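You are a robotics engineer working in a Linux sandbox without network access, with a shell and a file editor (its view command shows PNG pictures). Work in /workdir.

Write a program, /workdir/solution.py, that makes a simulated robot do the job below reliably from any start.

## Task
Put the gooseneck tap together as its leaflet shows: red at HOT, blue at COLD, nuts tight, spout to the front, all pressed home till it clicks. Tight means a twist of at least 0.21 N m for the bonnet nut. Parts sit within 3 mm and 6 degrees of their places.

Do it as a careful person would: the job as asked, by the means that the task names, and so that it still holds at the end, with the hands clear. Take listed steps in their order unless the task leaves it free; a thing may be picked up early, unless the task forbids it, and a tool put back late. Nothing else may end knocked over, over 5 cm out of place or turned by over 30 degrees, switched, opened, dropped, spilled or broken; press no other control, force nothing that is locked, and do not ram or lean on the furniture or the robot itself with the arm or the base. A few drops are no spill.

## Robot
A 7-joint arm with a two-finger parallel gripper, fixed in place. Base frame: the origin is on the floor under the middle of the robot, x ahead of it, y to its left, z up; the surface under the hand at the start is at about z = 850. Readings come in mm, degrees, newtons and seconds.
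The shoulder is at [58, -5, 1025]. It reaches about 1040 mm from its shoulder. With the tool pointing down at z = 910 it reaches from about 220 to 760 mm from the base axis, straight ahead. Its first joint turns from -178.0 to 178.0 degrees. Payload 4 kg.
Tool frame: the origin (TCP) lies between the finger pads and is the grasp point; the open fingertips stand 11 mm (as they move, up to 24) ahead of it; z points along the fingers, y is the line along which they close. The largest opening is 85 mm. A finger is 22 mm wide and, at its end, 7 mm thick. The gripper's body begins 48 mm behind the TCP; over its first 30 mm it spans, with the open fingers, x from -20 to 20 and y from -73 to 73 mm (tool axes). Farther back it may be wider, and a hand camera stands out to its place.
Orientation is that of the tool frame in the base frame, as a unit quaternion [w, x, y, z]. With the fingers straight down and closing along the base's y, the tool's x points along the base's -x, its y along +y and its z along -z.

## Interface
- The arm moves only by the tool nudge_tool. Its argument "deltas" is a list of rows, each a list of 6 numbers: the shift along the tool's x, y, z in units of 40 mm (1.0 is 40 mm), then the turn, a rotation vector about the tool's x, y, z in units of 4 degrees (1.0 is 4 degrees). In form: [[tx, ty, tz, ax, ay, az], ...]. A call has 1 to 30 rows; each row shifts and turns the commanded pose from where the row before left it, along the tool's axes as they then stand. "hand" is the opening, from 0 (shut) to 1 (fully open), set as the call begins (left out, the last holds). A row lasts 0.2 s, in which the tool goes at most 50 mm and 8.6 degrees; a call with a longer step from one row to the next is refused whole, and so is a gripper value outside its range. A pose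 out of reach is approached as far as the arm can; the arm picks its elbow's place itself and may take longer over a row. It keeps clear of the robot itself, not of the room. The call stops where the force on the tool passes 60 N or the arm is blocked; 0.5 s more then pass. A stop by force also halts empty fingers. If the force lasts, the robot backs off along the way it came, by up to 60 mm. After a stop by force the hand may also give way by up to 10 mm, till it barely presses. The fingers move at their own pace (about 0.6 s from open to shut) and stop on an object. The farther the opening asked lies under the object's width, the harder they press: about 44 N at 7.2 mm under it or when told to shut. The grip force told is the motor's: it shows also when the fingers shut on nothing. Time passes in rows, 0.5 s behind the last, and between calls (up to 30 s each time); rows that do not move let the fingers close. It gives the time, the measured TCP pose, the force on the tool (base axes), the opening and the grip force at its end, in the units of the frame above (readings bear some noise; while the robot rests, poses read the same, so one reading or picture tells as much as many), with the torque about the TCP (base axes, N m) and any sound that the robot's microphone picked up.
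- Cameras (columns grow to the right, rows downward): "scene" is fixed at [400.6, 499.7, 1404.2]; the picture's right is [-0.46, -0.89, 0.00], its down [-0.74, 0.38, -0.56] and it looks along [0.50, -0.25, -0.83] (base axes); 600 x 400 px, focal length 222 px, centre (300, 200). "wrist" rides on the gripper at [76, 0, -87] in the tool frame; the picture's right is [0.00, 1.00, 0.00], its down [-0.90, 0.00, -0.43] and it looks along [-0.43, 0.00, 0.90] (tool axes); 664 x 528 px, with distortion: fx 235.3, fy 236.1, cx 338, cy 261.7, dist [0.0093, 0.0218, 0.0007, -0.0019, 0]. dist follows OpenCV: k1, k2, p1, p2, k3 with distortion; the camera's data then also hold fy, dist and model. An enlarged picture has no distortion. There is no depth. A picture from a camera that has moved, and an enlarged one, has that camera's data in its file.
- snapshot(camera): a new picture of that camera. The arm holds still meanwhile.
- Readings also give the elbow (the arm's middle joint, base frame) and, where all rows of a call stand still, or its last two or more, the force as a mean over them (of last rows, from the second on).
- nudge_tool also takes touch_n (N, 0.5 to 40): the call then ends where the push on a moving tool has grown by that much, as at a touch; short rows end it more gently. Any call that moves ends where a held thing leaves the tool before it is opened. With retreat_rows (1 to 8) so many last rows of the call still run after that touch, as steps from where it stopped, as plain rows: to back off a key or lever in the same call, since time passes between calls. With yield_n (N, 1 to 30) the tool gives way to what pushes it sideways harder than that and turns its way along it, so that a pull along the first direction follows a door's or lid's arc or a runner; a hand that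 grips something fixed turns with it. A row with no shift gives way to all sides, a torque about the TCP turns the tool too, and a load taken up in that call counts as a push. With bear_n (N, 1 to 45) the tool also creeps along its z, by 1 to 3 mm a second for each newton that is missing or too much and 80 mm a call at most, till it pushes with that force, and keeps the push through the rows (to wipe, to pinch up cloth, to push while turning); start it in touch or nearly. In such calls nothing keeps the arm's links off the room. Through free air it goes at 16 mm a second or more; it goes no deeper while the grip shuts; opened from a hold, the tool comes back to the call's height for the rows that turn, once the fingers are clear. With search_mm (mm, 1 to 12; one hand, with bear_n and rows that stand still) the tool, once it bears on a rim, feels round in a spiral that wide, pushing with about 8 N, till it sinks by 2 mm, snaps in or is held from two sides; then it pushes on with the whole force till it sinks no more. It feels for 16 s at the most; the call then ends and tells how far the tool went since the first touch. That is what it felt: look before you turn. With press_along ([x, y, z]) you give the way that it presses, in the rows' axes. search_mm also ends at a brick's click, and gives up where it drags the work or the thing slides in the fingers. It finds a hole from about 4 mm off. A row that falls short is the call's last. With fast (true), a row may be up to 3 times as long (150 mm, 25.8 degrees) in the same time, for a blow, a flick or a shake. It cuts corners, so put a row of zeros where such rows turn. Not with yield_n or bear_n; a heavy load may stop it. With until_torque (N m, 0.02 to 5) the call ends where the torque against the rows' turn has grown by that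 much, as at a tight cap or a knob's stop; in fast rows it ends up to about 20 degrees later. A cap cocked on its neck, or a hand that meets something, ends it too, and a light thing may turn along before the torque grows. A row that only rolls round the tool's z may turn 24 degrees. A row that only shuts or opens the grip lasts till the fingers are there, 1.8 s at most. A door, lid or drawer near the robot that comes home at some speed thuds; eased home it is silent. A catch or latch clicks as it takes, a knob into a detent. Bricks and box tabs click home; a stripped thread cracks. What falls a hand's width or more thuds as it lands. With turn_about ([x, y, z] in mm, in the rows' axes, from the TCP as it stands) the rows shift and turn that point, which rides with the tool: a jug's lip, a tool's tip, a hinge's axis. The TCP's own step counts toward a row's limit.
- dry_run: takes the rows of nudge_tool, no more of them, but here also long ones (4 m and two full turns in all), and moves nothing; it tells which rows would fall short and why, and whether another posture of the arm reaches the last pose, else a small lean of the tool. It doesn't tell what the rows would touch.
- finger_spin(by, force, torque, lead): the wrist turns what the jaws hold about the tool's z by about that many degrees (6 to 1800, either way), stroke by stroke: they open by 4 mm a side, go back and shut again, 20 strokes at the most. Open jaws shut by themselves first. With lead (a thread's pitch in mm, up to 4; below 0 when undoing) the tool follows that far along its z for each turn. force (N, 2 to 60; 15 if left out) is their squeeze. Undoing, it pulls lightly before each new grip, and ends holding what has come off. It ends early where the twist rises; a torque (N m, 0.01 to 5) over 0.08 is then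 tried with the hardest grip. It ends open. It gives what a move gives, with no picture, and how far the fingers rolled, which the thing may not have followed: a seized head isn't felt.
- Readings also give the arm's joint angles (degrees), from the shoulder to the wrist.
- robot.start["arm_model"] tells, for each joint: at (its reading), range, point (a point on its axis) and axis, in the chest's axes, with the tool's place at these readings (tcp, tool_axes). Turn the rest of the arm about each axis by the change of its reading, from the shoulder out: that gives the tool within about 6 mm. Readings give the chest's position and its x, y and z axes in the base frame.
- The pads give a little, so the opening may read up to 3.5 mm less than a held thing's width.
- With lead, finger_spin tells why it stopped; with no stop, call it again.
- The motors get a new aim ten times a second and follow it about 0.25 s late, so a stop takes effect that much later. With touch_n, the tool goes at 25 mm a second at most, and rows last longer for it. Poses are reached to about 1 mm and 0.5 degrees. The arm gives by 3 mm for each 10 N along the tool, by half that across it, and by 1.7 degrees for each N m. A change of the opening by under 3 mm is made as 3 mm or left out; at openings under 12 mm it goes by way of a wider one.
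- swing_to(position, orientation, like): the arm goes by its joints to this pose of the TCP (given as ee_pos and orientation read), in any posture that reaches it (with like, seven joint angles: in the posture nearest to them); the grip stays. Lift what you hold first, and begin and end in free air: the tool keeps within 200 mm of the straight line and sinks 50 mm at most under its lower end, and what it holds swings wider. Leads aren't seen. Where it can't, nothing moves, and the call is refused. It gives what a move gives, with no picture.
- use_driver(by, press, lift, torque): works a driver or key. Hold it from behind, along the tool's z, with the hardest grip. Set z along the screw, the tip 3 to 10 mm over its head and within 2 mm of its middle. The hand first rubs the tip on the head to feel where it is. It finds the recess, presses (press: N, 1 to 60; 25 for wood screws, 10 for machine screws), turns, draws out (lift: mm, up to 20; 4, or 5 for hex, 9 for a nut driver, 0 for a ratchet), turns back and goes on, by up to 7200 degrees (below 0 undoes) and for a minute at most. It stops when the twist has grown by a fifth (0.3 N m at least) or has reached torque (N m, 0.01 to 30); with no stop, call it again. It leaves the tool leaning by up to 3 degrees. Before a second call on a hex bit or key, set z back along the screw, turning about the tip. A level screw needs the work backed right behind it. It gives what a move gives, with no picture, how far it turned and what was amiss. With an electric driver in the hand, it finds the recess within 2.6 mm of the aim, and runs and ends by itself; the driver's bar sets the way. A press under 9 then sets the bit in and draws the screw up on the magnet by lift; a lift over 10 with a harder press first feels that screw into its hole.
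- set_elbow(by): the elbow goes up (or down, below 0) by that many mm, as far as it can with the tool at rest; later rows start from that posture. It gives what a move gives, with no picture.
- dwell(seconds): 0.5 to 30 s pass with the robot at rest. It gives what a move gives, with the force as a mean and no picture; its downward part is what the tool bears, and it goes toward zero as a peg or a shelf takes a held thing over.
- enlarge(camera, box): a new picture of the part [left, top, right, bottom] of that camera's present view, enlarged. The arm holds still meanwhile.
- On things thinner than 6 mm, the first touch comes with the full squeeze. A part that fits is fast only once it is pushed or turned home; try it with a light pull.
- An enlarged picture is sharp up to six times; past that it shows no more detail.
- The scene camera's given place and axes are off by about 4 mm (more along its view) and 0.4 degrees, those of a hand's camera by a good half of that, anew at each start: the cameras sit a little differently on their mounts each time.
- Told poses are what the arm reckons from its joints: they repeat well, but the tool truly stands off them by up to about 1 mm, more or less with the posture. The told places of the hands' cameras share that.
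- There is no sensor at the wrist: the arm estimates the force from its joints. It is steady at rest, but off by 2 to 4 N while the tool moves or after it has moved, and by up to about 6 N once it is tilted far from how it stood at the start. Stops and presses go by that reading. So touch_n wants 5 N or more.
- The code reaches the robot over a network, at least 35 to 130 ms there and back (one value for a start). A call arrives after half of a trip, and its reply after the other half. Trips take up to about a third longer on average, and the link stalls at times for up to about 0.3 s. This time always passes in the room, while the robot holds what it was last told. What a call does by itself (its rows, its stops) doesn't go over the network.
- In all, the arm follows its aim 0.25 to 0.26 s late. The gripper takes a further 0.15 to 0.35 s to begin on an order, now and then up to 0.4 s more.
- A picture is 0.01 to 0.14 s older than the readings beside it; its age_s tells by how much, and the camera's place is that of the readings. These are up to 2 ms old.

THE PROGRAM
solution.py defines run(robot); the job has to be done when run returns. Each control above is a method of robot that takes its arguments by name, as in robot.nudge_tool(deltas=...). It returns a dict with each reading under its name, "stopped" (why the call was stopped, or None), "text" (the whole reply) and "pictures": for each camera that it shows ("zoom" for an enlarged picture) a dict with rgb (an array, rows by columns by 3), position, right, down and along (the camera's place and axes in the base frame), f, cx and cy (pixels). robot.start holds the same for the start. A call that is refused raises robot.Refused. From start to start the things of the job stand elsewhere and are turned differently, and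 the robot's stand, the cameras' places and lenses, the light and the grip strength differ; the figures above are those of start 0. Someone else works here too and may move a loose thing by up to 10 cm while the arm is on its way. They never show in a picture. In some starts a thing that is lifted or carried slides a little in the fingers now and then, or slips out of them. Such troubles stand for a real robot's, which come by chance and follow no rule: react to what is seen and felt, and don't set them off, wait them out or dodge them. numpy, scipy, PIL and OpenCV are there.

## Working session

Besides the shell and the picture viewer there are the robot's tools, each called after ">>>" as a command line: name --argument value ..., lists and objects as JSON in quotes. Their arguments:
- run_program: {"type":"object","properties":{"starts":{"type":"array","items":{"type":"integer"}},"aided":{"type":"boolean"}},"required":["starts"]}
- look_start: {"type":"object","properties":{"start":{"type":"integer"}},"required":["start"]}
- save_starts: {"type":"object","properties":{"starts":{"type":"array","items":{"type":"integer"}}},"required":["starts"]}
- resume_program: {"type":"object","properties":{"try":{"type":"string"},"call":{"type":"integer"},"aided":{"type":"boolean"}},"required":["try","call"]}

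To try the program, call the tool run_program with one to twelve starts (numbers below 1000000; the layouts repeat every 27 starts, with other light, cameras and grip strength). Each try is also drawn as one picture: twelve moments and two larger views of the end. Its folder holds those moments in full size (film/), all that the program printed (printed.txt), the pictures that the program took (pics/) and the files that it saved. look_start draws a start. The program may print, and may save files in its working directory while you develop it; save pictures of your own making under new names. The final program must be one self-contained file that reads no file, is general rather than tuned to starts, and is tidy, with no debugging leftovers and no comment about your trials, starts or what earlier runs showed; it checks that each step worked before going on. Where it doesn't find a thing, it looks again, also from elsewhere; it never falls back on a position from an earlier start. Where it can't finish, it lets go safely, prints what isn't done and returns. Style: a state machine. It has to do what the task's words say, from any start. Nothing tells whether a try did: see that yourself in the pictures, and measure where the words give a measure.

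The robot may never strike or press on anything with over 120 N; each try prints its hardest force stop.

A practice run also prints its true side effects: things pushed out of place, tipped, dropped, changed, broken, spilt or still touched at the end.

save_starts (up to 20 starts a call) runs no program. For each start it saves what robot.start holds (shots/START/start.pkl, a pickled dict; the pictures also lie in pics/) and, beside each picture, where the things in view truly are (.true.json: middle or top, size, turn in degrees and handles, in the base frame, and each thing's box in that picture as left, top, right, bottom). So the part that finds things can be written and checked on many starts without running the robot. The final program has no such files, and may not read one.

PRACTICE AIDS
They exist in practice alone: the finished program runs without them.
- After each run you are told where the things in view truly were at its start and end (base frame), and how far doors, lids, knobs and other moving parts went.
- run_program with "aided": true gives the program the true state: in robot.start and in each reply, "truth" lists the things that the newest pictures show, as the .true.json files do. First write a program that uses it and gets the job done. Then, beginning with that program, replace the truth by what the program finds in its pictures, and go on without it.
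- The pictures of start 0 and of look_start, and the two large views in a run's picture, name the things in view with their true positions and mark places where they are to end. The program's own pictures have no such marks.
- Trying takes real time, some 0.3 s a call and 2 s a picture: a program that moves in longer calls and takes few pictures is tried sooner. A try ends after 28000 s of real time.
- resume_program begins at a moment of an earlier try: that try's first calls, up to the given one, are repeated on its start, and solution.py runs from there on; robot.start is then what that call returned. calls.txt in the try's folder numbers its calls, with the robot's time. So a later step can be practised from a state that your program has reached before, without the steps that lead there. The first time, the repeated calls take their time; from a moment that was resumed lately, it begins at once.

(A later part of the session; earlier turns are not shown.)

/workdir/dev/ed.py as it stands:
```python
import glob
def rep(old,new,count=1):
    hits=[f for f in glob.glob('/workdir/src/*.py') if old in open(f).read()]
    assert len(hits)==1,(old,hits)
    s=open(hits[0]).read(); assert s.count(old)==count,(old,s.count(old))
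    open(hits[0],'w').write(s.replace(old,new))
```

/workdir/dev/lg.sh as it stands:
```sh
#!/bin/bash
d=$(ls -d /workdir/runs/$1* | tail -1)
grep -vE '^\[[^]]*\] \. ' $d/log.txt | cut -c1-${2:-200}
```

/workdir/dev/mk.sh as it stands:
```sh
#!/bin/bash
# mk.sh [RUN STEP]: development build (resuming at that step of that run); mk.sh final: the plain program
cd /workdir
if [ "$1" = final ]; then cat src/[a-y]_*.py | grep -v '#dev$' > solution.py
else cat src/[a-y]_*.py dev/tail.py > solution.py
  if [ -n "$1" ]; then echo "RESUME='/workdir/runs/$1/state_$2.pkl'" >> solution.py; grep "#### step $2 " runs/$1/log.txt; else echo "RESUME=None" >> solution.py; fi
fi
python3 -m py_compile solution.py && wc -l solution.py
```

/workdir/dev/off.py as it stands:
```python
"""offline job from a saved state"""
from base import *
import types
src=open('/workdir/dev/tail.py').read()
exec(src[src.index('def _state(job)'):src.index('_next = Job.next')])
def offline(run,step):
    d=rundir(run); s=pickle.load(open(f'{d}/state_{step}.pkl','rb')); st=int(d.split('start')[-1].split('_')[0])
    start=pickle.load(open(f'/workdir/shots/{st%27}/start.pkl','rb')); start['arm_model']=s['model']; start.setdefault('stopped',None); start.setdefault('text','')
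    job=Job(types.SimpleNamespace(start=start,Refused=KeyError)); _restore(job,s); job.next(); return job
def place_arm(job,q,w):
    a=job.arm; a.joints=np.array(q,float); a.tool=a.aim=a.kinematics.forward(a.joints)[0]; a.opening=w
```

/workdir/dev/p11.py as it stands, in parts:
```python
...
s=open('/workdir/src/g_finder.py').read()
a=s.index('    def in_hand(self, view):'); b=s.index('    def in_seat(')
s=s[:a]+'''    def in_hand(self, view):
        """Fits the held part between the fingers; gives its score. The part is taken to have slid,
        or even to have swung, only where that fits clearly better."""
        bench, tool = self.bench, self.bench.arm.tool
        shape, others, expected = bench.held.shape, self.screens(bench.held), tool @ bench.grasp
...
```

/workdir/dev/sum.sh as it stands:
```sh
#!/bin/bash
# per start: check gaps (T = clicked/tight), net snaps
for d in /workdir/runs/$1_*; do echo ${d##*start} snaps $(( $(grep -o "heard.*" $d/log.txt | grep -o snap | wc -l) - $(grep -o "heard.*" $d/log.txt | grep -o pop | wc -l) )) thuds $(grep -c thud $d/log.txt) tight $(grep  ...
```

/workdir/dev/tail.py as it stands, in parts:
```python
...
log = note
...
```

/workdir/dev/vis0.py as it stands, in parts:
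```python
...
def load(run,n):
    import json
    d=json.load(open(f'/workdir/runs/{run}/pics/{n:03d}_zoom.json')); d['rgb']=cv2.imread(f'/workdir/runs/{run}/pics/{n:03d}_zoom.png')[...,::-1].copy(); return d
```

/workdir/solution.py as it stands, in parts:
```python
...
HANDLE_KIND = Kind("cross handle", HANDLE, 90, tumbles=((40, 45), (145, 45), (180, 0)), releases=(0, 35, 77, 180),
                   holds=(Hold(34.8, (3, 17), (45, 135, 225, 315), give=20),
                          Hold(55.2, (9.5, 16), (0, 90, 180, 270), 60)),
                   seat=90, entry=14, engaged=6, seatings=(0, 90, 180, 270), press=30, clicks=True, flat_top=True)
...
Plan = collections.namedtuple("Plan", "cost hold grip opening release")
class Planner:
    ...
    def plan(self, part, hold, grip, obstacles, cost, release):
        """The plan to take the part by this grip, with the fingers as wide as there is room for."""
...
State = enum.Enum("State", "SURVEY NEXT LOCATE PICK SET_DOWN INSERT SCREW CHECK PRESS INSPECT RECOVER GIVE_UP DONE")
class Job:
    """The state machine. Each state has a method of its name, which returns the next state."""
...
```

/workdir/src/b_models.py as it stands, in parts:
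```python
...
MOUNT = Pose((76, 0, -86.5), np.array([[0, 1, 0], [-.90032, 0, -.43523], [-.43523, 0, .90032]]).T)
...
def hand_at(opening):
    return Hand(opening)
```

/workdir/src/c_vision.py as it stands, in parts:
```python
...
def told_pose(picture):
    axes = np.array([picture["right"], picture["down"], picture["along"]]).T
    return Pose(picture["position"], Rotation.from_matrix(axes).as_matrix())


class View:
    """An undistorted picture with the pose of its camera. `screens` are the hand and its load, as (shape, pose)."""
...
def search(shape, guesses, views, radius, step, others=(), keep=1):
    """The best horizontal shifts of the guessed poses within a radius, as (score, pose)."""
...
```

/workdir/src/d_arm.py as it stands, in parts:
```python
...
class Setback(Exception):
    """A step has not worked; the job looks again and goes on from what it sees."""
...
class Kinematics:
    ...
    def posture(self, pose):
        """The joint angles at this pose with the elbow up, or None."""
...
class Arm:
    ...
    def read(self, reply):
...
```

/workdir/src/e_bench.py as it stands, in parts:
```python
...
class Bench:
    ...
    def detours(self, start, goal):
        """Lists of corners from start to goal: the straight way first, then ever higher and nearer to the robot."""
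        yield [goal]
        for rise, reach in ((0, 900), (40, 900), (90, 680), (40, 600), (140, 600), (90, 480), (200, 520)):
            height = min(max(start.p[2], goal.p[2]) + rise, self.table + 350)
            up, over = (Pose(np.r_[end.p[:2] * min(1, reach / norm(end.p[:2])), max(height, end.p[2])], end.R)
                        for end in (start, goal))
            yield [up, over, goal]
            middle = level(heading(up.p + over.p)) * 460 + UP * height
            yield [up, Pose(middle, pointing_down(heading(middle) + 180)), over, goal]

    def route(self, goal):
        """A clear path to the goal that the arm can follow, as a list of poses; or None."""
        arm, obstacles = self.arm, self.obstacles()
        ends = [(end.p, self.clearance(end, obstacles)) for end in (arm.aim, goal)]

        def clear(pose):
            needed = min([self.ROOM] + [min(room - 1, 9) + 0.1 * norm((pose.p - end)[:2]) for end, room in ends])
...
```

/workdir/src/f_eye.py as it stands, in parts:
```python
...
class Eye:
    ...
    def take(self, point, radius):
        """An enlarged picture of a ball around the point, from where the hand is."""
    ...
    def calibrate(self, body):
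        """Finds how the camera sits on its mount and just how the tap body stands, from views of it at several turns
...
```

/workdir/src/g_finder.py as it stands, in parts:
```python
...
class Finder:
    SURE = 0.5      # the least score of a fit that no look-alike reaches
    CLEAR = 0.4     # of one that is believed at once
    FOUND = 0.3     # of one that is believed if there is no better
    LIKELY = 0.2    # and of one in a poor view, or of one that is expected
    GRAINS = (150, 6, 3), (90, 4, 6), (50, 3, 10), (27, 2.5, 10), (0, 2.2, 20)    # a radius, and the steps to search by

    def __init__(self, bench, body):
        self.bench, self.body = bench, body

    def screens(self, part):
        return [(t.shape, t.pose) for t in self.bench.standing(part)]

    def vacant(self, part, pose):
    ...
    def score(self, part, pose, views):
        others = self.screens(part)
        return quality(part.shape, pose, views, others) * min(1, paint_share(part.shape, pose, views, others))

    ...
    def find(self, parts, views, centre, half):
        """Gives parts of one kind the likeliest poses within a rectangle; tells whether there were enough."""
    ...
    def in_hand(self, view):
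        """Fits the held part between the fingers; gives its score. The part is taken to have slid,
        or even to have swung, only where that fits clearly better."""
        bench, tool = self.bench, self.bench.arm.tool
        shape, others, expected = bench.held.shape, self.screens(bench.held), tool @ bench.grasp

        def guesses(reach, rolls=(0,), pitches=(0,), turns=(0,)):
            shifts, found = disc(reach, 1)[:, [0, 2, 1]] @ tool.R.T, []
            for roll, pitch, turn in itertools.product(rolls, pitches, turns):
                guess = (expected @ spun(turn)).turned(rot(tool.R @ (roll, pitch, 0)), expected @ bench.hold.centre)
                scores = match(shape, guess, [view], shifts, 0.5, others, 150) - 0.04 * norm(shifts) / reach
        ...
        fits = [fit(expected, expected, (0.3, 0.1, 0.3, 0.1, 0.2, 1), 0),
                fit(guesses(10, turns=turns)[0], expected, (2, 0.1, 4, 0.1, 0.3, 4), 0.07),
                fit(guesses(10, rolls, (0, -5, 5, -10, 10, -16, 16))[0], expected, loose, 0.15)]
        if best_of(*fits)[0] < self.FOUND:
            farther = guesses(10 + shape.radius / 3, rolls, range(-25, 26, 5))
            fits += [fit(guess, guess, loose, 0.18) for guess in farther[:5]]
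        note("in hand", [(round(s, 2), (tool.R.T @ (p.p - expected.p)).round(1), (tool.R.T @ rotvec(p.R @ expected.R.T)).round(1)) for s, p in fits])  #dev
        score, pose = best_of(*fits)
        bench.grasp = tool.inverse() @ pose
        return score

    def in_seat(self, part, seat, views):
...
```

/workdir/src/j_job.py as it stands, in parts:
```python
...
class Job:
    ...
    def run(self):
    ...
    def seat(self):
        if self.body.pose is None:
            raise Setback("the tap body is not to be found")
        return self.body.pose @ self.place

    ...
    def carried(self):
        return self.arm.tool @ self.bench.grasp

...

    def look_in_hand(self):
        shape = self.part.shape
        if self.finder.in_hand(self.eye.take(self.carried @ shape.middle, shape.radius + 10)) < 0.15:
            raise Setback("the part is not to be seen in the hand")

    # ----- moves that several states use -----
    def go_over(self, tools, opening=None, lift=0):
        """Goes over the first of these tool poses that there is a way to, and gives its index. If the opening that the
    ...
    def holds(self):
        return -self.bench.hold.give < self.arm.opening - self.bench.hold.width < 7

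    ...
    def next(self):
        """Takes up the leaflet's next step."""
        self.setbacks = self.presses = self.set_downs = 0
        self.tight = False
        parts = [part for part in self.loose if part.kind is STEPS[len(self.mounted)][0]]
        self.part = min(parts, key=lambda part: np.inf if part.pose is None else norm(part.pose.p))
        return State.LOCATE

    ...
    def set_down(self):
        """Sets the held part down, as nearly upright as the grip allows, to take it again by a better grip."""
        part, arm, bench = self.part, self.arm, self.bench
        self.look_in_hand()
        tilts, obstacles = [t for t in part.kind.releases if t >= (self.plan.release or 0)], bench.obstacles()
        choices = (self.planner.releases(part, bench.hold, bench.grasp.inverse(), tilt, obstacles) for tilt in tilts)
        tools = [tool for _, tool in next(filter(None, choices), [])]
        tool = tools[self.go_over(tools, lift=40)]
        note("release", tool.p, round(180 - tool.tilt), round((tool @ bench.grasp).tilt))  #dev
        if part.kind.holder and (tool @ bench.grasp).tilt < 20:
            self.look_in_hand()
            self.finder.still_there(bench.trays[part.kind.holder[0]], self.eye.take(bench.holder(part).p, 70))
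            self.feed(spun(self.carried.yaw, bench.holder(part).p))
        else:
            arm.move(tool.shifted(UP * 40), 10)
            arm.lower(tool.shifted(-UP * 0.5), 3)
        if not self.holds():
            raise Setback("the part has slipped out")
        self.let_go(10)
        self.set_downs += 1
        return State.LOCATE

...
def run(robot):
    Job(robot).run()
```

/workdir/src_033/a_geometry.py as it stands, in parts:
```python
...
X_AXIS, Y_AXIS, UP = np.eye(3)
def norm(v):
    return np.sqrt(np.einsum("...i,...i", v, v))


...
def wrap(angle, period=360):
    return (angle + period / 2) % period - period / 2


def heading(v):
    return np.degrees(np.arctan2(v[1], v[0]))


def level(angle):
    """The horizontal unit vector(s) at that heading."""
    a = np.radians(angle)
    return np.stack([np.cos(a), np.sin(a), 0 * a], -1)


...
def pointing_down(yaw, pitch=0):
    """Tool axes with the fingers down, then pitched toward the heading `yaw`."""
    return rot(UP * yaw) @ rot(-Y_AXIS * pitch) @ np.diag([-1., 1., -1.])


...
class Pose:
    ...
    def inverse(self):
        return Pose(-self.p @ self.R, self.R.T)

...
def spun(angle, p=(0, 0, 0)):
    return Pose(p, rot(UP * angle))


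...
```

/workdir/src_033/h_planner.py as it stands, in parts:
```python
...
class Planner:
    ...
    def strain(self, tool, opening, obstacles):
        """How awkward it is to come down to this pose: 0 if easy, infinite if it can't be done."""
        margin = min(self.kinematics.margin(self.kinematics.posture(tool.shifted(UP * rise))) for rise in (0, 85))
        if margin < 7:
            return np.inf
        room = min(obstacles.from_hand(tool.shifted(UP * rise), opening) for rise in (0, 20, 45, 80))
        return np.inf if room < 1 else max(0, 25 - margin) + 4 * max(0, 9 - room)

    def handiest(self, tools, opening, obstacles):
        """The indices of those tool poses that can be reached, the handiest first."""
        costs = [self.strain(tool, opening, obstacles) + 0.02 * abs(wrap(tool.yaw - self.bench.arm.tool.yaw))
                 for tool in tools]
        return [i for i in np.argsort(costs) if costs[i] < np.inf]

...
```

View /workdir/dev/m1.png

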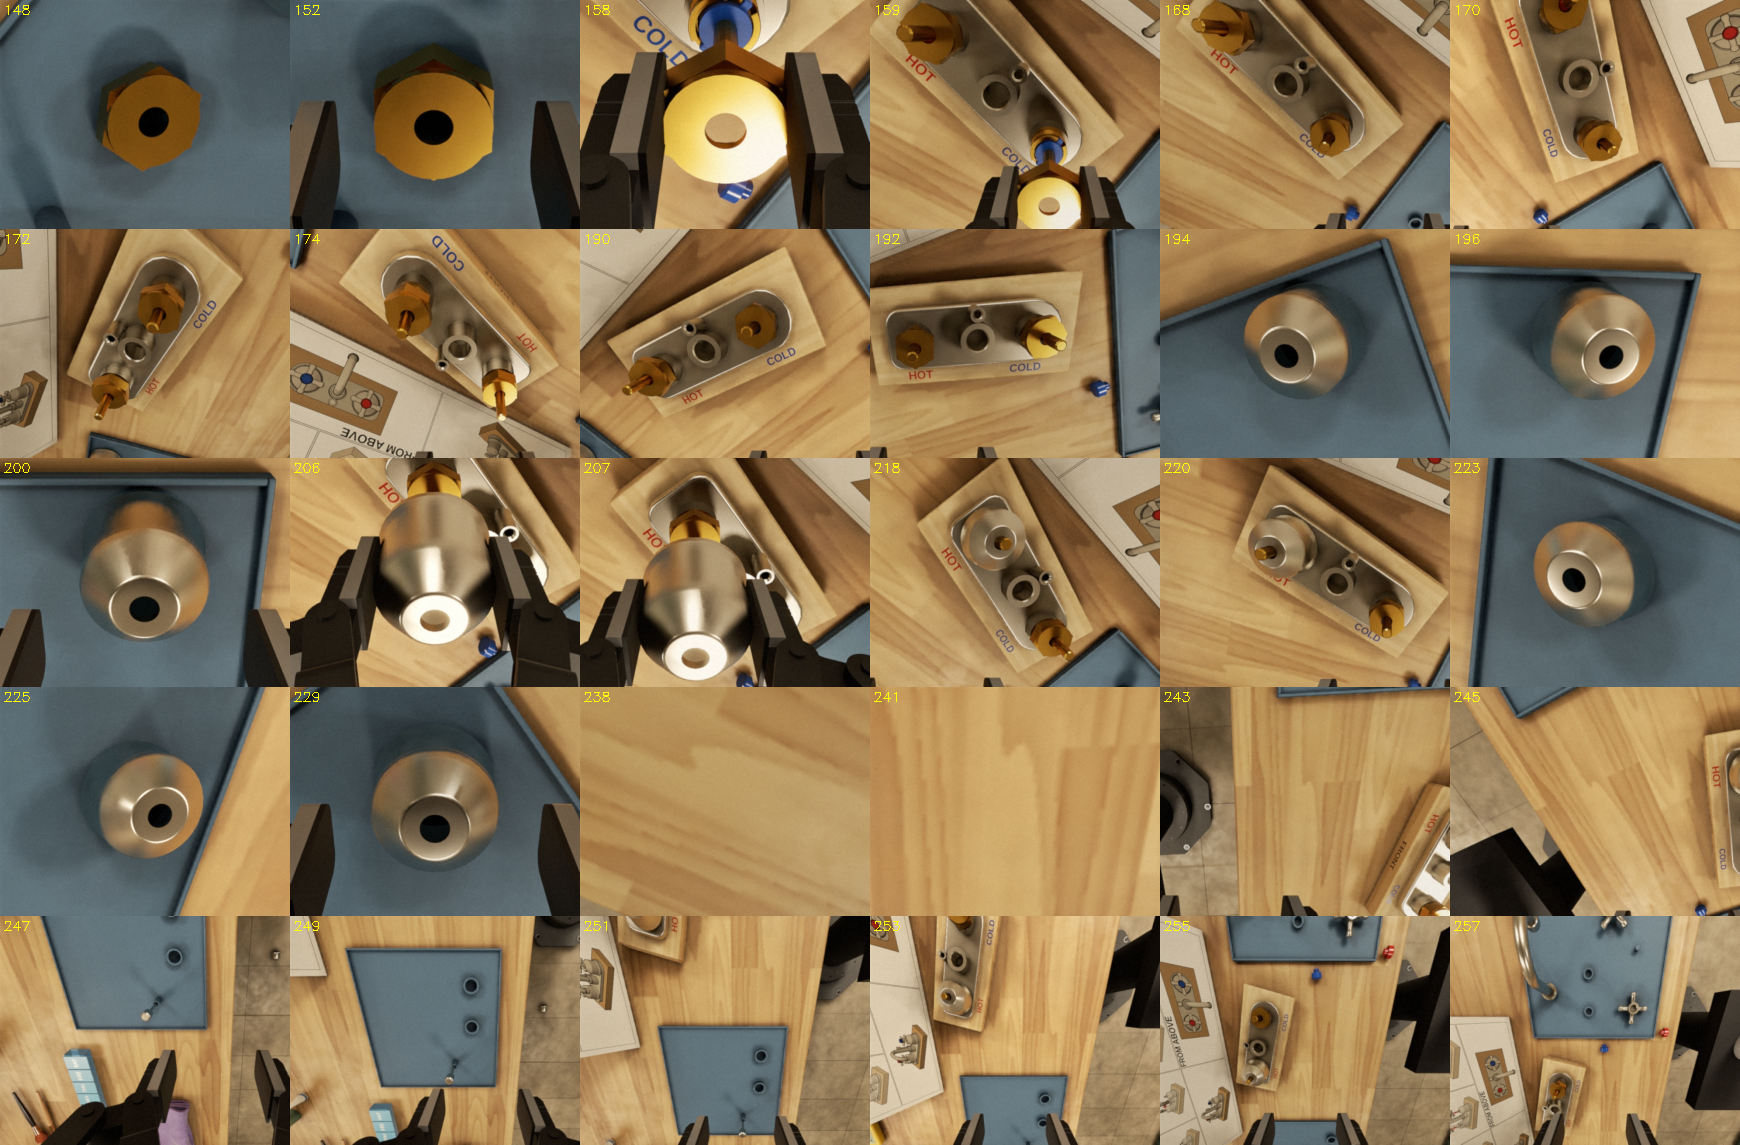

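```bash
cd /workdir/dev; python - <<'EOF'
from base import *
P=[]
for n in (229,238,241,243,245):
    d=json.load(open(f'/workdir/runs/033_start83/pics/{n:03d}_zoom.json')); c=told_pose(d)
    ray=c.R@np.array([(332-d['cx'])/d['f'],(264-d['cy'])/d['f'],1]); p=c.p+ray*(872-c.p[2])/ray[2]
    print(n,c.p,p,(c@MOUNT.inverse()).p,(c@MOUNT.inverse()).yaw)
EOF
cd ..; python3 - <<'EOF'
import glob,re
# every loss of a held part in the logged runs: where, and what it was
for d in sorted(glob.glob('runs/02[5-9]_*')+glob.glob('runs/030_*')):
    try: L=open(d+'/log.txt').read().split('\n')
    except: continue
    part=None
    for i,l in enumerate(L):
        m=re.search(r'== (\w+) (.*)',l)
        if m: st,part=m[1],m[2]
        if re.search(r'\] \. nudge.*(left|slipped|lost|out of the)',l):
            p=re.search(r'p=\[([^]]*)\]',l)[1]; n=re.search(r'deltas: (\d+)',l)[1]
            nxt=next((x for x in L[i:] if 'confirm '+part in x and float(x.split(part)[1].split()[0])>.4),'')
            q=re.search(r'\[([-\d. ]+)\] \S+ (\S+)',nxt[12:])
            print(d[5:],st,part,'rows',n,[round(float(x)) for x in p.split()],'->',q and [round(float(x)) for x in q[1].split()],q and q[2])
EOF
```

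```text
229 [ 614.7  559.2 1037.7] [578.15 507.18 872.  ] [582.07 513.73 937.07] -125.95709266949603
238 [ 479.   224.6 1080. ] [406.28 197.13 872.  ] [412.17 190.11 992.8 ] -152.62817008447308
241 [ 351.3  246.9 1080.7] [409.31 195.52 872.  ] [347.8  171.5  993.75] -92.62632270109049
243 [ 320.3  273.8 1189.9] [406.6  195.11 872.  ] [ 316.74  198.41 1102.95] -92.66003713697424
245 [ 525.8  198.9 1189.5] [412.71 192.38 872.  ] [ 496.55  129.15 1102.68] -112.68473384140898
025_start35 SET_DOWN bell cover rows 14 [526, 516, 969] -> [429, 139, 873] 93.0
025_start37 INSERT cold cartridge rows 27 [535, 131, 1002] -> [473, 104, 859] 90.0
025_start37 PICK cross handle rows 7 [591, -249, 966] -> [595, -257, 867] 0.0
025_start40 INSERT bonnet nut rows 21 [476, 224, 994] -> [468, 223, 857] 180.0
025_start40 INSERT bell cover rows 28 [424, 238, 1001] -> [448, 327, 878] 91.8
025_start42 INSERT cross handle rows 25 [552, -38, 1084] -> [617, 225, 862] 180.0
025_start42 INSERT cross handle rows 30 [482, -101, 1086] -> [410, -181, 868] 172.7
025_start43 PICK cross handle rows 7 [427, -164, 966] -> [425, -150, 867] 0.0
027_start48 INSERT cold cartridge rows 20 [358, 339, 1040] -> [342, 376, 887] 0.1
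027_start48 PICK bell cover rows 7 [526, 417, 972] -> [527, 417, 879] 0.1
027_start52 INSERT bonnet nut rows 14 [450, 278, 977] -> [451, 311, 862] 0.0
027_start53 PICK bell cover rows 7 [480, 311, 959] -> [473, 308, 873] 0.0
027_start53 PICK cross handle rows 7 [609, -11, 951] -> [623, -13, 867] 0.0
028_start47 PICK bell cover rows 7 [598, 495, 954] -> [597, 493, 877] 0.0
028_start47 SET_DOWN cold button rows 6 [490, -160, 922] -> [481, -162, 864] 90.0
028_start54 PICK bell cover rows 7 [571, 509, 970] -> [570, 507, 876] 0.0
028_start54 INSERT pull rod rows 18 [489, 418, 1025] -> [483, 417, 858] 85.5
028_start54 PICK pull rod rows 7 [484, 370, 938] -> [488, 412, 859] 85.5
028_start54 SET_DOWN hot button rows 6 [490, -170, 921] -> [513, -226, 863] 163.5
028_start60 INSERT bell cover rows 30 [540, 119, 1000] -> [620, 81, 873] 9.2
030_start66 INSERT spout rows 16 [567, -50, 1053] -> [615, -144, 859] 93.0
030_start72 INSERT bell cover rows 28 [547, 342, 1095] -> [542, 371, 877] 0.1
030_start72 PICK cold button rows 7 [489, -180, 935] -> [489, -180, 863] 0.0
030_start73 INSERT bonnet nut rows 15 [590, 284, 995] -> [588, 308, 862] 0.0
030_start73 INSERT bonnet nut rows 30 [542, 69, 996] -> [512, 88, 858] 0.6
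030_start73 SET_DOWN hot button rows 30 [598, -267, 1005] -> [570, -217, 863] 180.0
030_start74 INSERT bell cover rows 17 [495, 297, 1001] -> [490, 319, 873] 0.0
```

```bash
cd /workdir/dev; cat > t38.py <<'EOF'
from off import *
import base,re,multiprocessing as mp
g=base.Finder.find.__globals__; g['note']=lambda *a,**k: None
def one(run):
    out=[]; L=open(run+'/log.txt').read().split('#### step ')[1:13]
    for k,txt in enumerate(L):
        m=re.search(r'plan \d+ \[([^]]*)\] (\S+) (\S+) \S+ None \d+\n(?:(?!plan|SETBACK).*\n)*?.*p=\[([^]]*)\] yaw=(\S+) .* w=([\d.]+).*q=\[([^]]*)\].*\n.*== INSERT',txt)
        if not m or int(m[3]): continue
        job=offline(run,k); part=job.part; b=job.bench; a=job.arm; kind=part.kind
        grip=Pose([float(x) for x in m[1].split()],pointing_down(float(m[2])))
        b.held,b.hold,b.grasp=part,kind.holds[0],grip.inverse()
        place_arm(job,[float(x) for x in m[7].split()],float(m[6])); a.tool=a.aim=Pose([float(x) for x in m[4].split()],pointing_down(float(m[5])))
        a.raise_elbow=lambda:None; paths=[]; a.follow=lambda p:paths.append(p) or True
        tools=[job.seat@Pose(-Y_AXIS*kind.sidestep)@spun(t)@grip for t in kind.seatings]
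        t0=time.time()
        try: job.go_over(tools,a.opening+7,kind.entry+15)
        except Setback: out.append(f'{k}:none'); continue
        P=np.array([p.p for p in paths[0]]); s,e=a.aim.p,P[-1]
        extra=norm(np.diff(np.vstack([s,P]),axis=0)).sum()-norm(e-s); up=P[:,2].max()-max(s[2],e[2])
        Y=np.unwrap([a.aim.yaw]+[p.yaw for p in paths[0]],period=360)
        out.append(f'{k}:{len(P)}'+(f'(+{extra:.0f},up{up:.0f},x{P[:,0].min():.0f},t{np.abs(np.diff(Y)).sum():.0f})' if extra>100 or up>20 or len(P)>30 else ''))
    return run[-2:]+' '+' '.join(out)
with mp.Pool(8) as p:
    for r in p.imap(one,sorted(glob.glob('/workdir/runs/030_*')+glob.glob('/workdir/runs/028_*'))): print(r,flush=True)
EOF
nproc; time python t38.py
```

```text
2
46 0:20 1:11 2:15 3:30(+188,up0,x441,t48) 7:29(+238,up0,x459,t106) 8:25(+207,up90,x490,t57) 9:39(+-0,up0,x572,t276) 10:35(+304,up140,x551,t23) 11:13
47 0:9 1:18 2:15 3:23 5:26(+105,up0,x408,t61) 7:25 8:33(+209,up90,x446,t41) 9:8 10:30(+220,up90,x487,t30) 11:15
49 0:15 1:9 2:35(+61,up0,x432,t196) 3:15 4:28 5:17 6:27 7:18 8:14 9:34(+210,up90,x448,t23) 10:15 11:32(+219,up90,x449,t68)
54 0:15 1:13 2:19 3:13 7:13 8:25 9:26(+209,up90,x448,t24) 10:16 11:32(+219,up90,x489,t0)
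55 0:31(+52,up0,x441,t154) 1:14 2:18 3:16 4:22 6:25 7:26(+99,up40,x582,t126) 8:13 9:23(+109,up40,x505,t56) 11:30
56 0:22 1:17 2:17 4:16 7:26(+119,up0,x460,t104) 8:26(+208,up90,x428,t76) 9:15 10:31(+218,up90,x469,t32) 11:15
58 0:11 1:8 2:17 3:13 4:17 7:36(+99,up40,x520,t202) 8:19 9:13 10:18 11:29
59 0:10 1:21 2:28 3:14 4:51(+54,up0,x440,t320) 5:19 6:47(+0,up-0,x412,t337) 7:19(+98,up40,x497,t74) 8:14 9:32(+210,up90,x433,t7) 10:16 11:33(+219,up90,x354,t49)
60 0:10 1:9 2:16 3:30(+167,up0,x417,t113) 4:16 5:30(+185,up0,x427,t154)
62 0:9 1:40(+50,up0,x361,t237) 2:16 5:30(+159,up0,x400,t157) 7:25(+115,up0,x454,t94) 8:29(+210,up90,x504,t21) 9:47(+26,up0,x578,t294) 10:23(+216,up90,x450,t23) 11:15
63 0:14 1:20 2:15 3:18 4:46(+30,up0,x497,t287) 6:20 7:10 8:21 9:21(+208,up90,x529,t34) 10:26 11:26(+217,up90,x481,t34)
64 0:21 1:26(+167,up0,x433,t74) 2:14 5:15 7:14 8:31(+210,up90,x515,t61) 9:18 10:29(+249,up40,x458,t95)
65 0:18 1:17 2:19 3:18 4:24 6:23 7:13 8:21(+113,up40,x448,t42) 9:27(+208,up90,x555,t69) 10:20 11:17
66 0:8 1:12 2:13 3:18 4:24(+112,up0,x442,t26) 5:19 6:17 7:16 8:16 9:35(+213,up90,x552,t81) 10:11
67 0:25 1:11 2:14 3:21 4:47(+28,up0,x517,t299) 5:28 6:25 7:23(+99,up40,x501,t101) 8:29(+209,up90,x355,t81) 9:17 10:30(+218,up90,x447,t29) 11:17
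68 0:9 1:8 2:22 3:17 4:28(+107,up0,x420,t104) 7:20(+98,up40,x514,t81) 8:19 9:24(+208,up90,x517,t69) 10:16 11:32(+219,up90,x516,t9)
69 0:8 1:15 2:18 3:14 4:22(+75,up40,x431,t1) 5:23 7:16 8:48(+109,up40,x430,t291) 9:24(+208,up90,x528,t64) 10:15 11:25(+218,up90,x446,t52)
70 0:21 1:15 2:25 3:14 4:26(+136,up0,x443,t91) 5:22 6:40(+50,up0,x409,t240) 7:23(+97,up40,x573,t102) 8:13 9:32(+210,up90,x474,t33) 10:10 11:31(+183,up40,x455,t24)
71 0:25 1:13 2:18 3:18 4:25 5:24 6:20 7:36(+98,up40,x458,t196) 8:49(+109,up40,x401,t293) 9:18 10:23(+118,up40,x326,t34) 11:16
72 0:21 1:16 2:17 3:14 4:18 7:14 8:19(+109,up40,x475,t3) 9:29(+208,up90,x511,t90) 10:27 11:27(+223,up90,x502,t14)
73 0:20 1:11 2:16 3:30(+187,up0,x441,t48) 7:29(+235,up0,x459,t107) 8:25(+208,up90,x493,t85) 9:14 10:30(+219,up90,x550,t8)
74 0:9 1:18 2:15 3:34(+107,up0,x397,t186) 5:30(+107,up0,x408,t154) 7:25 8:32(+209,up90,x449,t41) 9:8 10:30(+219,up90,x488,t30) 11:15
75 0:26(+80,up40,x351,t132) 1:18 2:14 3:14 4:20 7:27(+98,up40,x443,t129) 8:10 9:30(+210,up90,x408,t66) 10:18 11:24(+118,up40,x390,t54)
76 0:19 1:9 2:22 3:19 4:28 5:17 6:21 7:21(+97,up40,x510,t81) 8:14 9:33(+209,up90,x448,t23) 10:15 11:32(+220,up90,x450,t8)
real	0m30.502s
user	0m58.982s
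sys	0m0.906s
```

```bash
cd /workdir/dev; cat > e47.py <<'EOF'
from ed import rep
rep('''    def look_in_hand(self):
        shape = self.part.shape
        if self.finder.in_hand(self.eye.take(self.carried @ shape.middle, shape.radius + 10)) < 0.15:
            raise Setback("the part is not to be seen in the hand")
''','''    def look_in_hand(self):
        """Finds how the part sits between the fingers; tells whether it has been made out."""
        shape = self.part.shape
        return self.finder.in_hand(self.eye.take(self.carried @ shape.middle, shape.radius + 10))
''')
rep('''        """Fits the held part between the fingers; gives its score. The part is taken to have slid,
        or even to have swung, only where that fits clearly better."""''','''        """Fits the held part between the fingers; tells whether it fits. The part is taken to have slid,
        or even to have swung, only where that fits clearly better."""''')
rep('''        bench.grasp = tool.inverse() @ pose
        return score
''','''        if score < self.FAINT:
            return False
        bench.grasp = tool.inverse() @ pose
        return True
''')
rep('''    LIKELY = 0.2    # and of one in a poor view, or of one that is expected
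''','''    LIKELY = 0.2    # of one in a poor view, or of one that is expected
    FAINT = 0.15    # and of one that the fingers feel to be there
''')
rep('''        if part.kind.holder and (tool @ bench.grasp).tilt < 20:
            self.look_in_hand()
''','''        if part.kind.holder and (tool @ bench.grasp).tilt < 20 and self.look_in_hand():
''')
rep('''            self.look_in_hand()
            if self.carried.tilt < 3:
''','''            if not self.look_in_hand():
                raise Setback("the part does not sit in the hand as it should")
            if self.carried.tilt < 3:
''')
rep('''        """Lists of corners from start to goal: the straight way first, then ever higher and nearer to the robot."""
        yield [goal]
        for rise, reach in ((0, 900), (40, 900), (90, 680), (40, 600), (140, 600), (90, 480), (200, 520)):
            height = min(max(start.p[2], goal.p[2]) + rise, self.table + 350)
            up, over = (Pose(np.r_[end.p[:2] * min(1, reach / norm(end.p[:2])), max(height, end.p[2])], end.R)
                        for end in (start, goal))
            yield [up, over, goal]
            middle = level(heading(up.p + over.p)) * 460 + UP * height
            yield [up, Pose(middle, pointing_down(heading(middle) + 180)), over, goal]
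''','''        """Lists of corners from start to goal: the straight way first, then ever higher and nearer to the robot.
        A load is rather lifted over what is in the way than carried round it, toward the edge of the table."""
        def corners(rise, reach):
            height = min(max(start.p[2], goal.p[2]) + rise, self.table + 350)
            return [Pose(np.r_[end.p[:2] * min(1, reach / norm(end.p[:2])), max(height, end.p[2])], end.R)
                    for end in (start, goal)]

        yield [goal]
        for rise in (0, 15, 30, 50, 70) if self.held else ():
            yield corners(rise, 900) + [goal]
        for rise, reach in ((0, 900), (40, 900), (90, 680), (40, 600), (140, 600), (90, 480), (200, 520)):
            up, over = corners(rise, reach)
            yield [up, over, goal]
            middle = level(heading(up.p + over.p)) * 460 + UP * min(up.p[2], over.p[2])
            yield [up, Pose(middle, pointing_down(heading(middle) + 180)), over, goal]
''')
rep('''        costs = [self.strain(tool, opening, obstacles) + 0.02 * abs(wrap(tool.yaw - self.bench.arm.tool.yaw))
                 for tool in tools]
''','''        costs = [self.strain(tool, opening, obstacles) for tool in tools]
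        for i in np.nonzero(np.isfinite(costs))[0]:
            costs[i] += 0.03 * abs(self.kinematics.posture(tools[i])[6] - self.bench.arm.joints[6])
''')
EOF
python e47.py; time python t38.py
```

```text
46 0:20 1:11 2:15 3:22 7:29(+238,up0,x459,t106) 8:30(+207,up90,x490,t123) 9:16 10:35(+304,up140,x551,t23) 11:13
47 0:9 1:18 2:15 3:23 5:20 7:17 8:33(+209,up90,x446,t41) 9:8 10:28(+180,up70,x487,t96) 11:15
49 0:15 1:9 2:19 3:15 4:26 5:17 6:21 7:18 8:14 9:35(+210,up90,x448,t157) 10:15 11:30(+179,up70,x449,t68)
54 0:15 1:13 2:19 3:18 7:13 8:25 9:26(+209,up90,x448,t24) 10:16 11:30(+179,up70,x489,t54)
55 0:27 1:14 2:18 3:16 4:22 6:25(+100,up50,x510,t38) 7:26(+79,up30,x582,t126) 8:13 9:25(+129,up50,x505,t56) 11:28
56 0:22 1:17 2:17 4:17 7:21 8:26(+208,up90,x428,t76) 9:18 10:29(+178,up70,x469,t32) 11:15
58 0:11 1:8 2:17 3:13 4:17 7:36(+79,up30,x520,t202) 8:19 9:13 10:18 11:20
59 0:10 1:21 2:20 3:19 4:19 5:19 6:19 7:17 8:14 9:32(+210,up90,x433,t7) 10:16 11:31(+179,up70,x354,t77)
60 0:10 1:9 2:16 3:23 4:16 5:20
62 0:9 1:26(+100,up50,x361,t4) 2:16 5:21 7:16 8:29(+210,up90,x504,t21) 9:23 10:21(+176,up70,x450,t23) 11:15
63 0:14 1:20 2:20 3:18 4:22 6:20 7:10 8:20(+88,up30,x461,t24) 9:21(+208,up90,x529,t34) 10:19 11:25(+177,up70,x481,t92)
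64 0:21 1:22(+100,up50,x517,t11) 2:14 5:15 7:14 8:31(+210,up90,x515,t119) 9:18 10:24(+178,up70,x589,t33)
65 0:18 1:17 2:14 3:18 4:24 6:23 7:13 8:22(+168,up70,x468,t42) 9:24(+88,up30,x555,t111) 10:22(+178,up70,x478,t5) 11:17
66 0:8 1:12 2:18 3:18 4:18 5:19 6:17 7:16 8:16 9:35(+213,up90,x552,t81) 10:11
67 0:25 1:11 2:14 3:21 4:16 5:24 6:24(+62,up30,x412,t48) 7:21 8:29(+209,up90,x355,t81) 9:17 10:28(+178,up70,x447,t97) 11:17
68 0:9 1:8 2:19 3:17 4:26(+107,up0,x420,t68) 7:18 8:19 9:24(+208,up90,x517,t69) 10:16 11:30(+179,up70,x516,t63)
69 0:8 1:15 2:18 3:19 4:22(+75,up40,x431,t19) 5:23 7:16 8:28(+129,up50,x430,t111) 9:23(+168,up70,x528,t64) 10:15 11:23(+178,up70,x446,t52)
70 0:21 1:15 2:21 3:14 4:20 5:22 6:26(+61,up30,x460,t42) 7:21 8:13 9:30(+170,up70,x474,t33) 10:10 11:29(+180,up70,x556,t102)
71 0:25 1:16 2:18 3:18 4:25 5:24 6:20 7:36(+78,up30,x458,t196) 8:27(+129,up50,x401,t113) 9:18 10:22(+98,up30,x326,t34) 11:16
72 0:21 1:16 2:17 3:14 4:18 7:14 8:21(+129,up50,x475,t3) 9:28(+168,up70,x511,t90) 10:27 11:25(+183,up70,x502,t14)
73 0:20 1:11 2:16 3:22 7:29(+235,up0,x459,t107) 8:26(+208,up90,x493,t95) 9:14 10:28(+179,up70,x550,t46)
74 0:9 1:18 2:15 3:23 5:20 7:17 8:32(+209,up90,x449,t41) 9:8 10:28(+179,up70,x488,t96) 11:15
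75 0:24 1:18 2:14 3:14 4:20 7:25 8:10 9:28(+170,up70,x408,t114) 10:18 11:25(+138,up50,x390,t54)
76 0:19 1:9 2:19 3:15 4:26 5:17 6:21 7:19 8:14 9:34(+209,up90,x448,t157) 10:16 11:30(+180,up70,x450,t8)
real	0m30.121s
user	0m58.680s
sys	0m0.682s
```

```bash
cd /workdir/dev; ls -d ../runs/*start{24,51} 2>/dev/null; ls ../runs/027_start51/state_*; cat > t39.py <<'EOF'
from off import *
import base,os
job=offline('027_start51',9); print('offsets',np.median(job.eye.offsets,0))
fs=sorted(glob.glob('/workdir/runs/033_start78/pics/*_zoom.png'))[8:14]
def mk(f):
    d=json.load(open(f[:-3]+'json')); d['rgb']=cv2.imread(f)[...,::-1].copy(); t=told_pose(d)
    return View(d,t,[(hand_at(85),t@MOUNT.inverse())])
vs=iter([mk(f) for f in fs]); job.eye.look=lambda *a,**k: next(vs)
job.body.pose=spun(72,(503,181,850)); print(job.eye.calibrate(job.body),job.eye.error.p,job.body.pose.p,job.body.pose.yaw)
job.eye.offsets=[np.zeros(3)]*200
s=pickle.load(open('/workdir/runs/027_start51/state_9.pkl','rb'))
s.update(error=(job.eye.error.p,job.eye.error.R),offsets=job.eye.offsets,body=(job.body.pose.p,job.body.pose.R),table=job.bench.table)
print([(n,p and p[0].round()) for n,p in s['loose']],[p[0].round() for p in s['trays']])
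os.makedirs('/workdir/runs/hand78',exist_ok=True); pickle.dump(s,open('/workdir/runs/hand78/state_9.pkl','wb'))
EOF
python t39.py; dev=1; grep -h "plan" ../runs/027_start51/log.txt | tail -4
```

```text
../runs/027_start51
../runs/027_start51/state_0.pkl
../runs/027_start51/state_1.pkl
../runs/027_start51/state_10.pkl
../runs/027_start51/state_11.pkl
../runs/027_start51/state_12.pkl
../runs/027_start51/state_2.pkl
../runs/027_start51/state_3.pkl
../runs/027_start51/state_4.pkl
../runs/027_start51/state_5.pkl
../runs/027_start51/state_6.pkl
../runs/027_start51/state_7.pkl
../runs/027_start51/state_8.pkl
../runs/027_start51/state_9.pkl
offsets [0.93 1.08 0.33]
0.7039892984461208 [-0.75  0.59  2.15] [501.84 180.61 849.99] 72.10577451322683
[('cross handle', array([455., -97., 855.])), ('hot button', array([ 412., -259.,  855.])), ('cold button', array([ 464., -205.,  854.]))] [array([449., 441., 850.]), array([ 450., -160.,  850.])]
[260 1855s] plan 32 [0. 0. 29.3] 45 0 47.8 None 0
[288 1930s] plan 14 [0. 0. 26.3] -135 0 47.8 None 0
[318 2027s] plan 23 [0. 0. 31.81] -72 0 31 None 0
[346 2131s] plan 22 [0. 0. 31.81] -216 0 31 None 0
```

```bash
cd /workdir; touch runs/hand78/log.txt; dev/mk.sh hand78 9; cat >> solution.py <<'EOF'
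_loc = Job.locate
def _loc2(self):
    Job.locate = _loc
    b, grip = self.bench, Pose((0, 0, 26.3), pointing_down(45))
    self.plan = Plan(0, HANDLE_KIND.holds[0], grip, 47.8, None)
    b.held, b.hold, b.grasp = self.part, self.plan.hold, grip.inverse()
    self.trays[1].pose = spun(-93, (464, -154, 850))
    return State.INSERT
Job.locate = _loc2
EOF
sed -n '296,300p' runs/033_start78/calls.txt
```

```text
2097 solution.py
296 750.4 s nudge_tool
297 756.2 s nudge_tool
298 758.1 s nudge_tool
299 764.6 s nudge_tool
300 764.6 s enlarge
```

>>> resume_program --try "033_start78" --call 299

```text
start 78: the program ran to its end; ended at 1075 s after 175 calls; force stops 0; side effects: none; picture: runs/034_start78/film.png
truly, at the start (base frame, mm): tap body middle [503.0, 181.0, 885.0], turned 72.0 degrees; hot cartridge middle [375.0, 244.0, 881.0], turned -174.0 degrees; bell cover middle [354.0, 521.0, 877.0], turned 107.0 degrees; cold cartridge middle [414.0, 435.0, 886.0], turned -12.0 degrees; bell cover middle [543.0, 362.0, 877.0], turned -64.0 degrees; drain pull rod middle [411.0, 510.0, 894.0], turned -90.0 degrees; bonnet nut middle [450.0, 365.0, 862.0], turned -90.0 degrees; cross handle middle [455.0, -97.0, 867.0], turned 180.0 degrees; hot button middle [412.0, -259.0, 862.0], turned 11.0 degrees; bonnet nut middle [469.0, 493.0, 862.0], turned -96.0 degrees; cross handle middle [338.0, -49.0, 867.0], turned -174.0 degrees; cold button middle [464.0, -205.0, 862.0], turned 172.0 degrees; gooseneck spout middle [528.0, -144.0, 924.0], turned 0.0 degrees; tap parts tray middle [450.0, 440.0, 864.0], turned -90.0 degrees
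truly, at the end (base frame, mm): tap body middle [503.0, 181.0, 885.0], turned 72.0 degrees; bell cover middle [488.0, 134.0, 914.0], turned 90.0 degrees; bell cover middle [519.0, 230.0, 914.0], turned -28.0 degrees; drain pull rod middle [484.0, 189.0, 931.0], turned -90.0 degrees; cross handle middle [519.0, 230.0, 952.0], turned 162.0 degrees; hot button middle [488.0, 133.0, 966.0], turned -179.0 degrees; cross handle middle [488.0, 133.0, 952.0], turned 163.0 degrees; cold button middle [519.0, 230.0, 966.0], turned -99.0 degrees; gooseneck spout middle [534.0, 172.0, 962.0], turned 73.0 degrees; gooseneck tap leaflet middle [701.0, 101.0, 983.0], turned -89.0 degrees; tap parts tray middle [450.0, 440.0, 864.0], turned -90.0 degrees
truly, parts that move: saturday lid of the weekly pill box turns from 0 (shut) to 120 (open) degrees: -0 at the start, -0 to -0 on the way, -0 at the end; friday lid of the weekly pill box turns from 0 (shut) to 120 (open) degrees: -0 at the start, -0 to -0 on the way, -0 at the end
!! SETBACK INSERT cross handle the part does not sit in the hand as it should
!! SETBACK INSERT cross handle the part does not sit in the hand as it should
!! SETBACK PICK hot button the hot button is not where it was
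The tap is put together.
```

```bash
cd /workdir; dev/lg.sh 034_start78 150 | sed -n '1,/#### step 10/p' | grep -v "in hand" | head -50; dev/sum.sh 034
```

```text
[-1 851s] == SURVEY None
[-1 851s] == NEXT None
[-1 851s] #### step 9 after call 0
[-1 851s] == LOCATE cross handle
[-1 851s] == INSERT cross handle
[2 855s] !! SETBACK INSERT cross handle the part does not sit in the hand as it should
[2 855s] == RECOVER cross handle
[4 858s] == INSERT cross handle
[6 862s] !! SETBACK INSERT cross handle the part does not sit in the hand as it should
[6 862s] == RECOVER cross handle
[10 874s] == SET_DOWN cross handle
[12 883s] release [520. -230. 881.29] 0 0
[17 891s] == LOCATE cross handle
[22 900s] confirm cross handle 0.71 [516.8 -224.7 867.4] 75.0 0.0 | truth off [61.8 -127.7 0.4] yaw 180.0 tilt 0
[26 907s] confirm cross handle 0.69 [516.8 -224.6 867.3] 74.9 0.0 | truth off [61.8 -127.6 0.3] yaw 180.0 tilt 0
[26 907s] == PICK cross handle
[28 910s] plan 6 [0. 0. 26.3] -45 0 47.8 None 0
[30 913s] still cross handle 0.67 [0. 0. 0.] [0.22 -0.03 0.01] -0.18
[33 919s] == INSERT cross handle
[39 936s] still tap body 0.61 [0. 0. 0.] [-0.16 -0.05 0.01] 0.03
[42 940s] at entry [0.35 0.26 16.19] 0.3
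[43 944s] touch at gap 7.0 [-2.02 -0.01 6.98]
[44 948s] touch at gap 3.8 [-2.19 -0.07 3.77]
[46 955s] pressed to gap 0.4 [-0.41 -1.59 0.36] 3
[49 963s] == CHECK cross handle
[53 971s] confirm tap body 0.55 [517.2 175.8 940.] 72.3 0.0 | truth off [14.2 -5.2 55.] yaw 72.0 tilt 0
[53 971s] check 0.55 [0.06 -0.2 0.11] 0.2 0.3 True False
[53 971s] == NEXT cross handle
[53 971s] #### step 10 after call 53
78 snaps 3 thuds 0 tight gaps 0.1T -0.0T 0.4T
```

```bash
cd /workdir; dev/mk.sh final; awk 'length>120{print FNR": "$0}' solution.py; grep -cE "note\(|#dev|open\(" solution.py; cp -r src src_035; cp solution.py dev/final_035.py
```

```text
1985 solution.py
0
```

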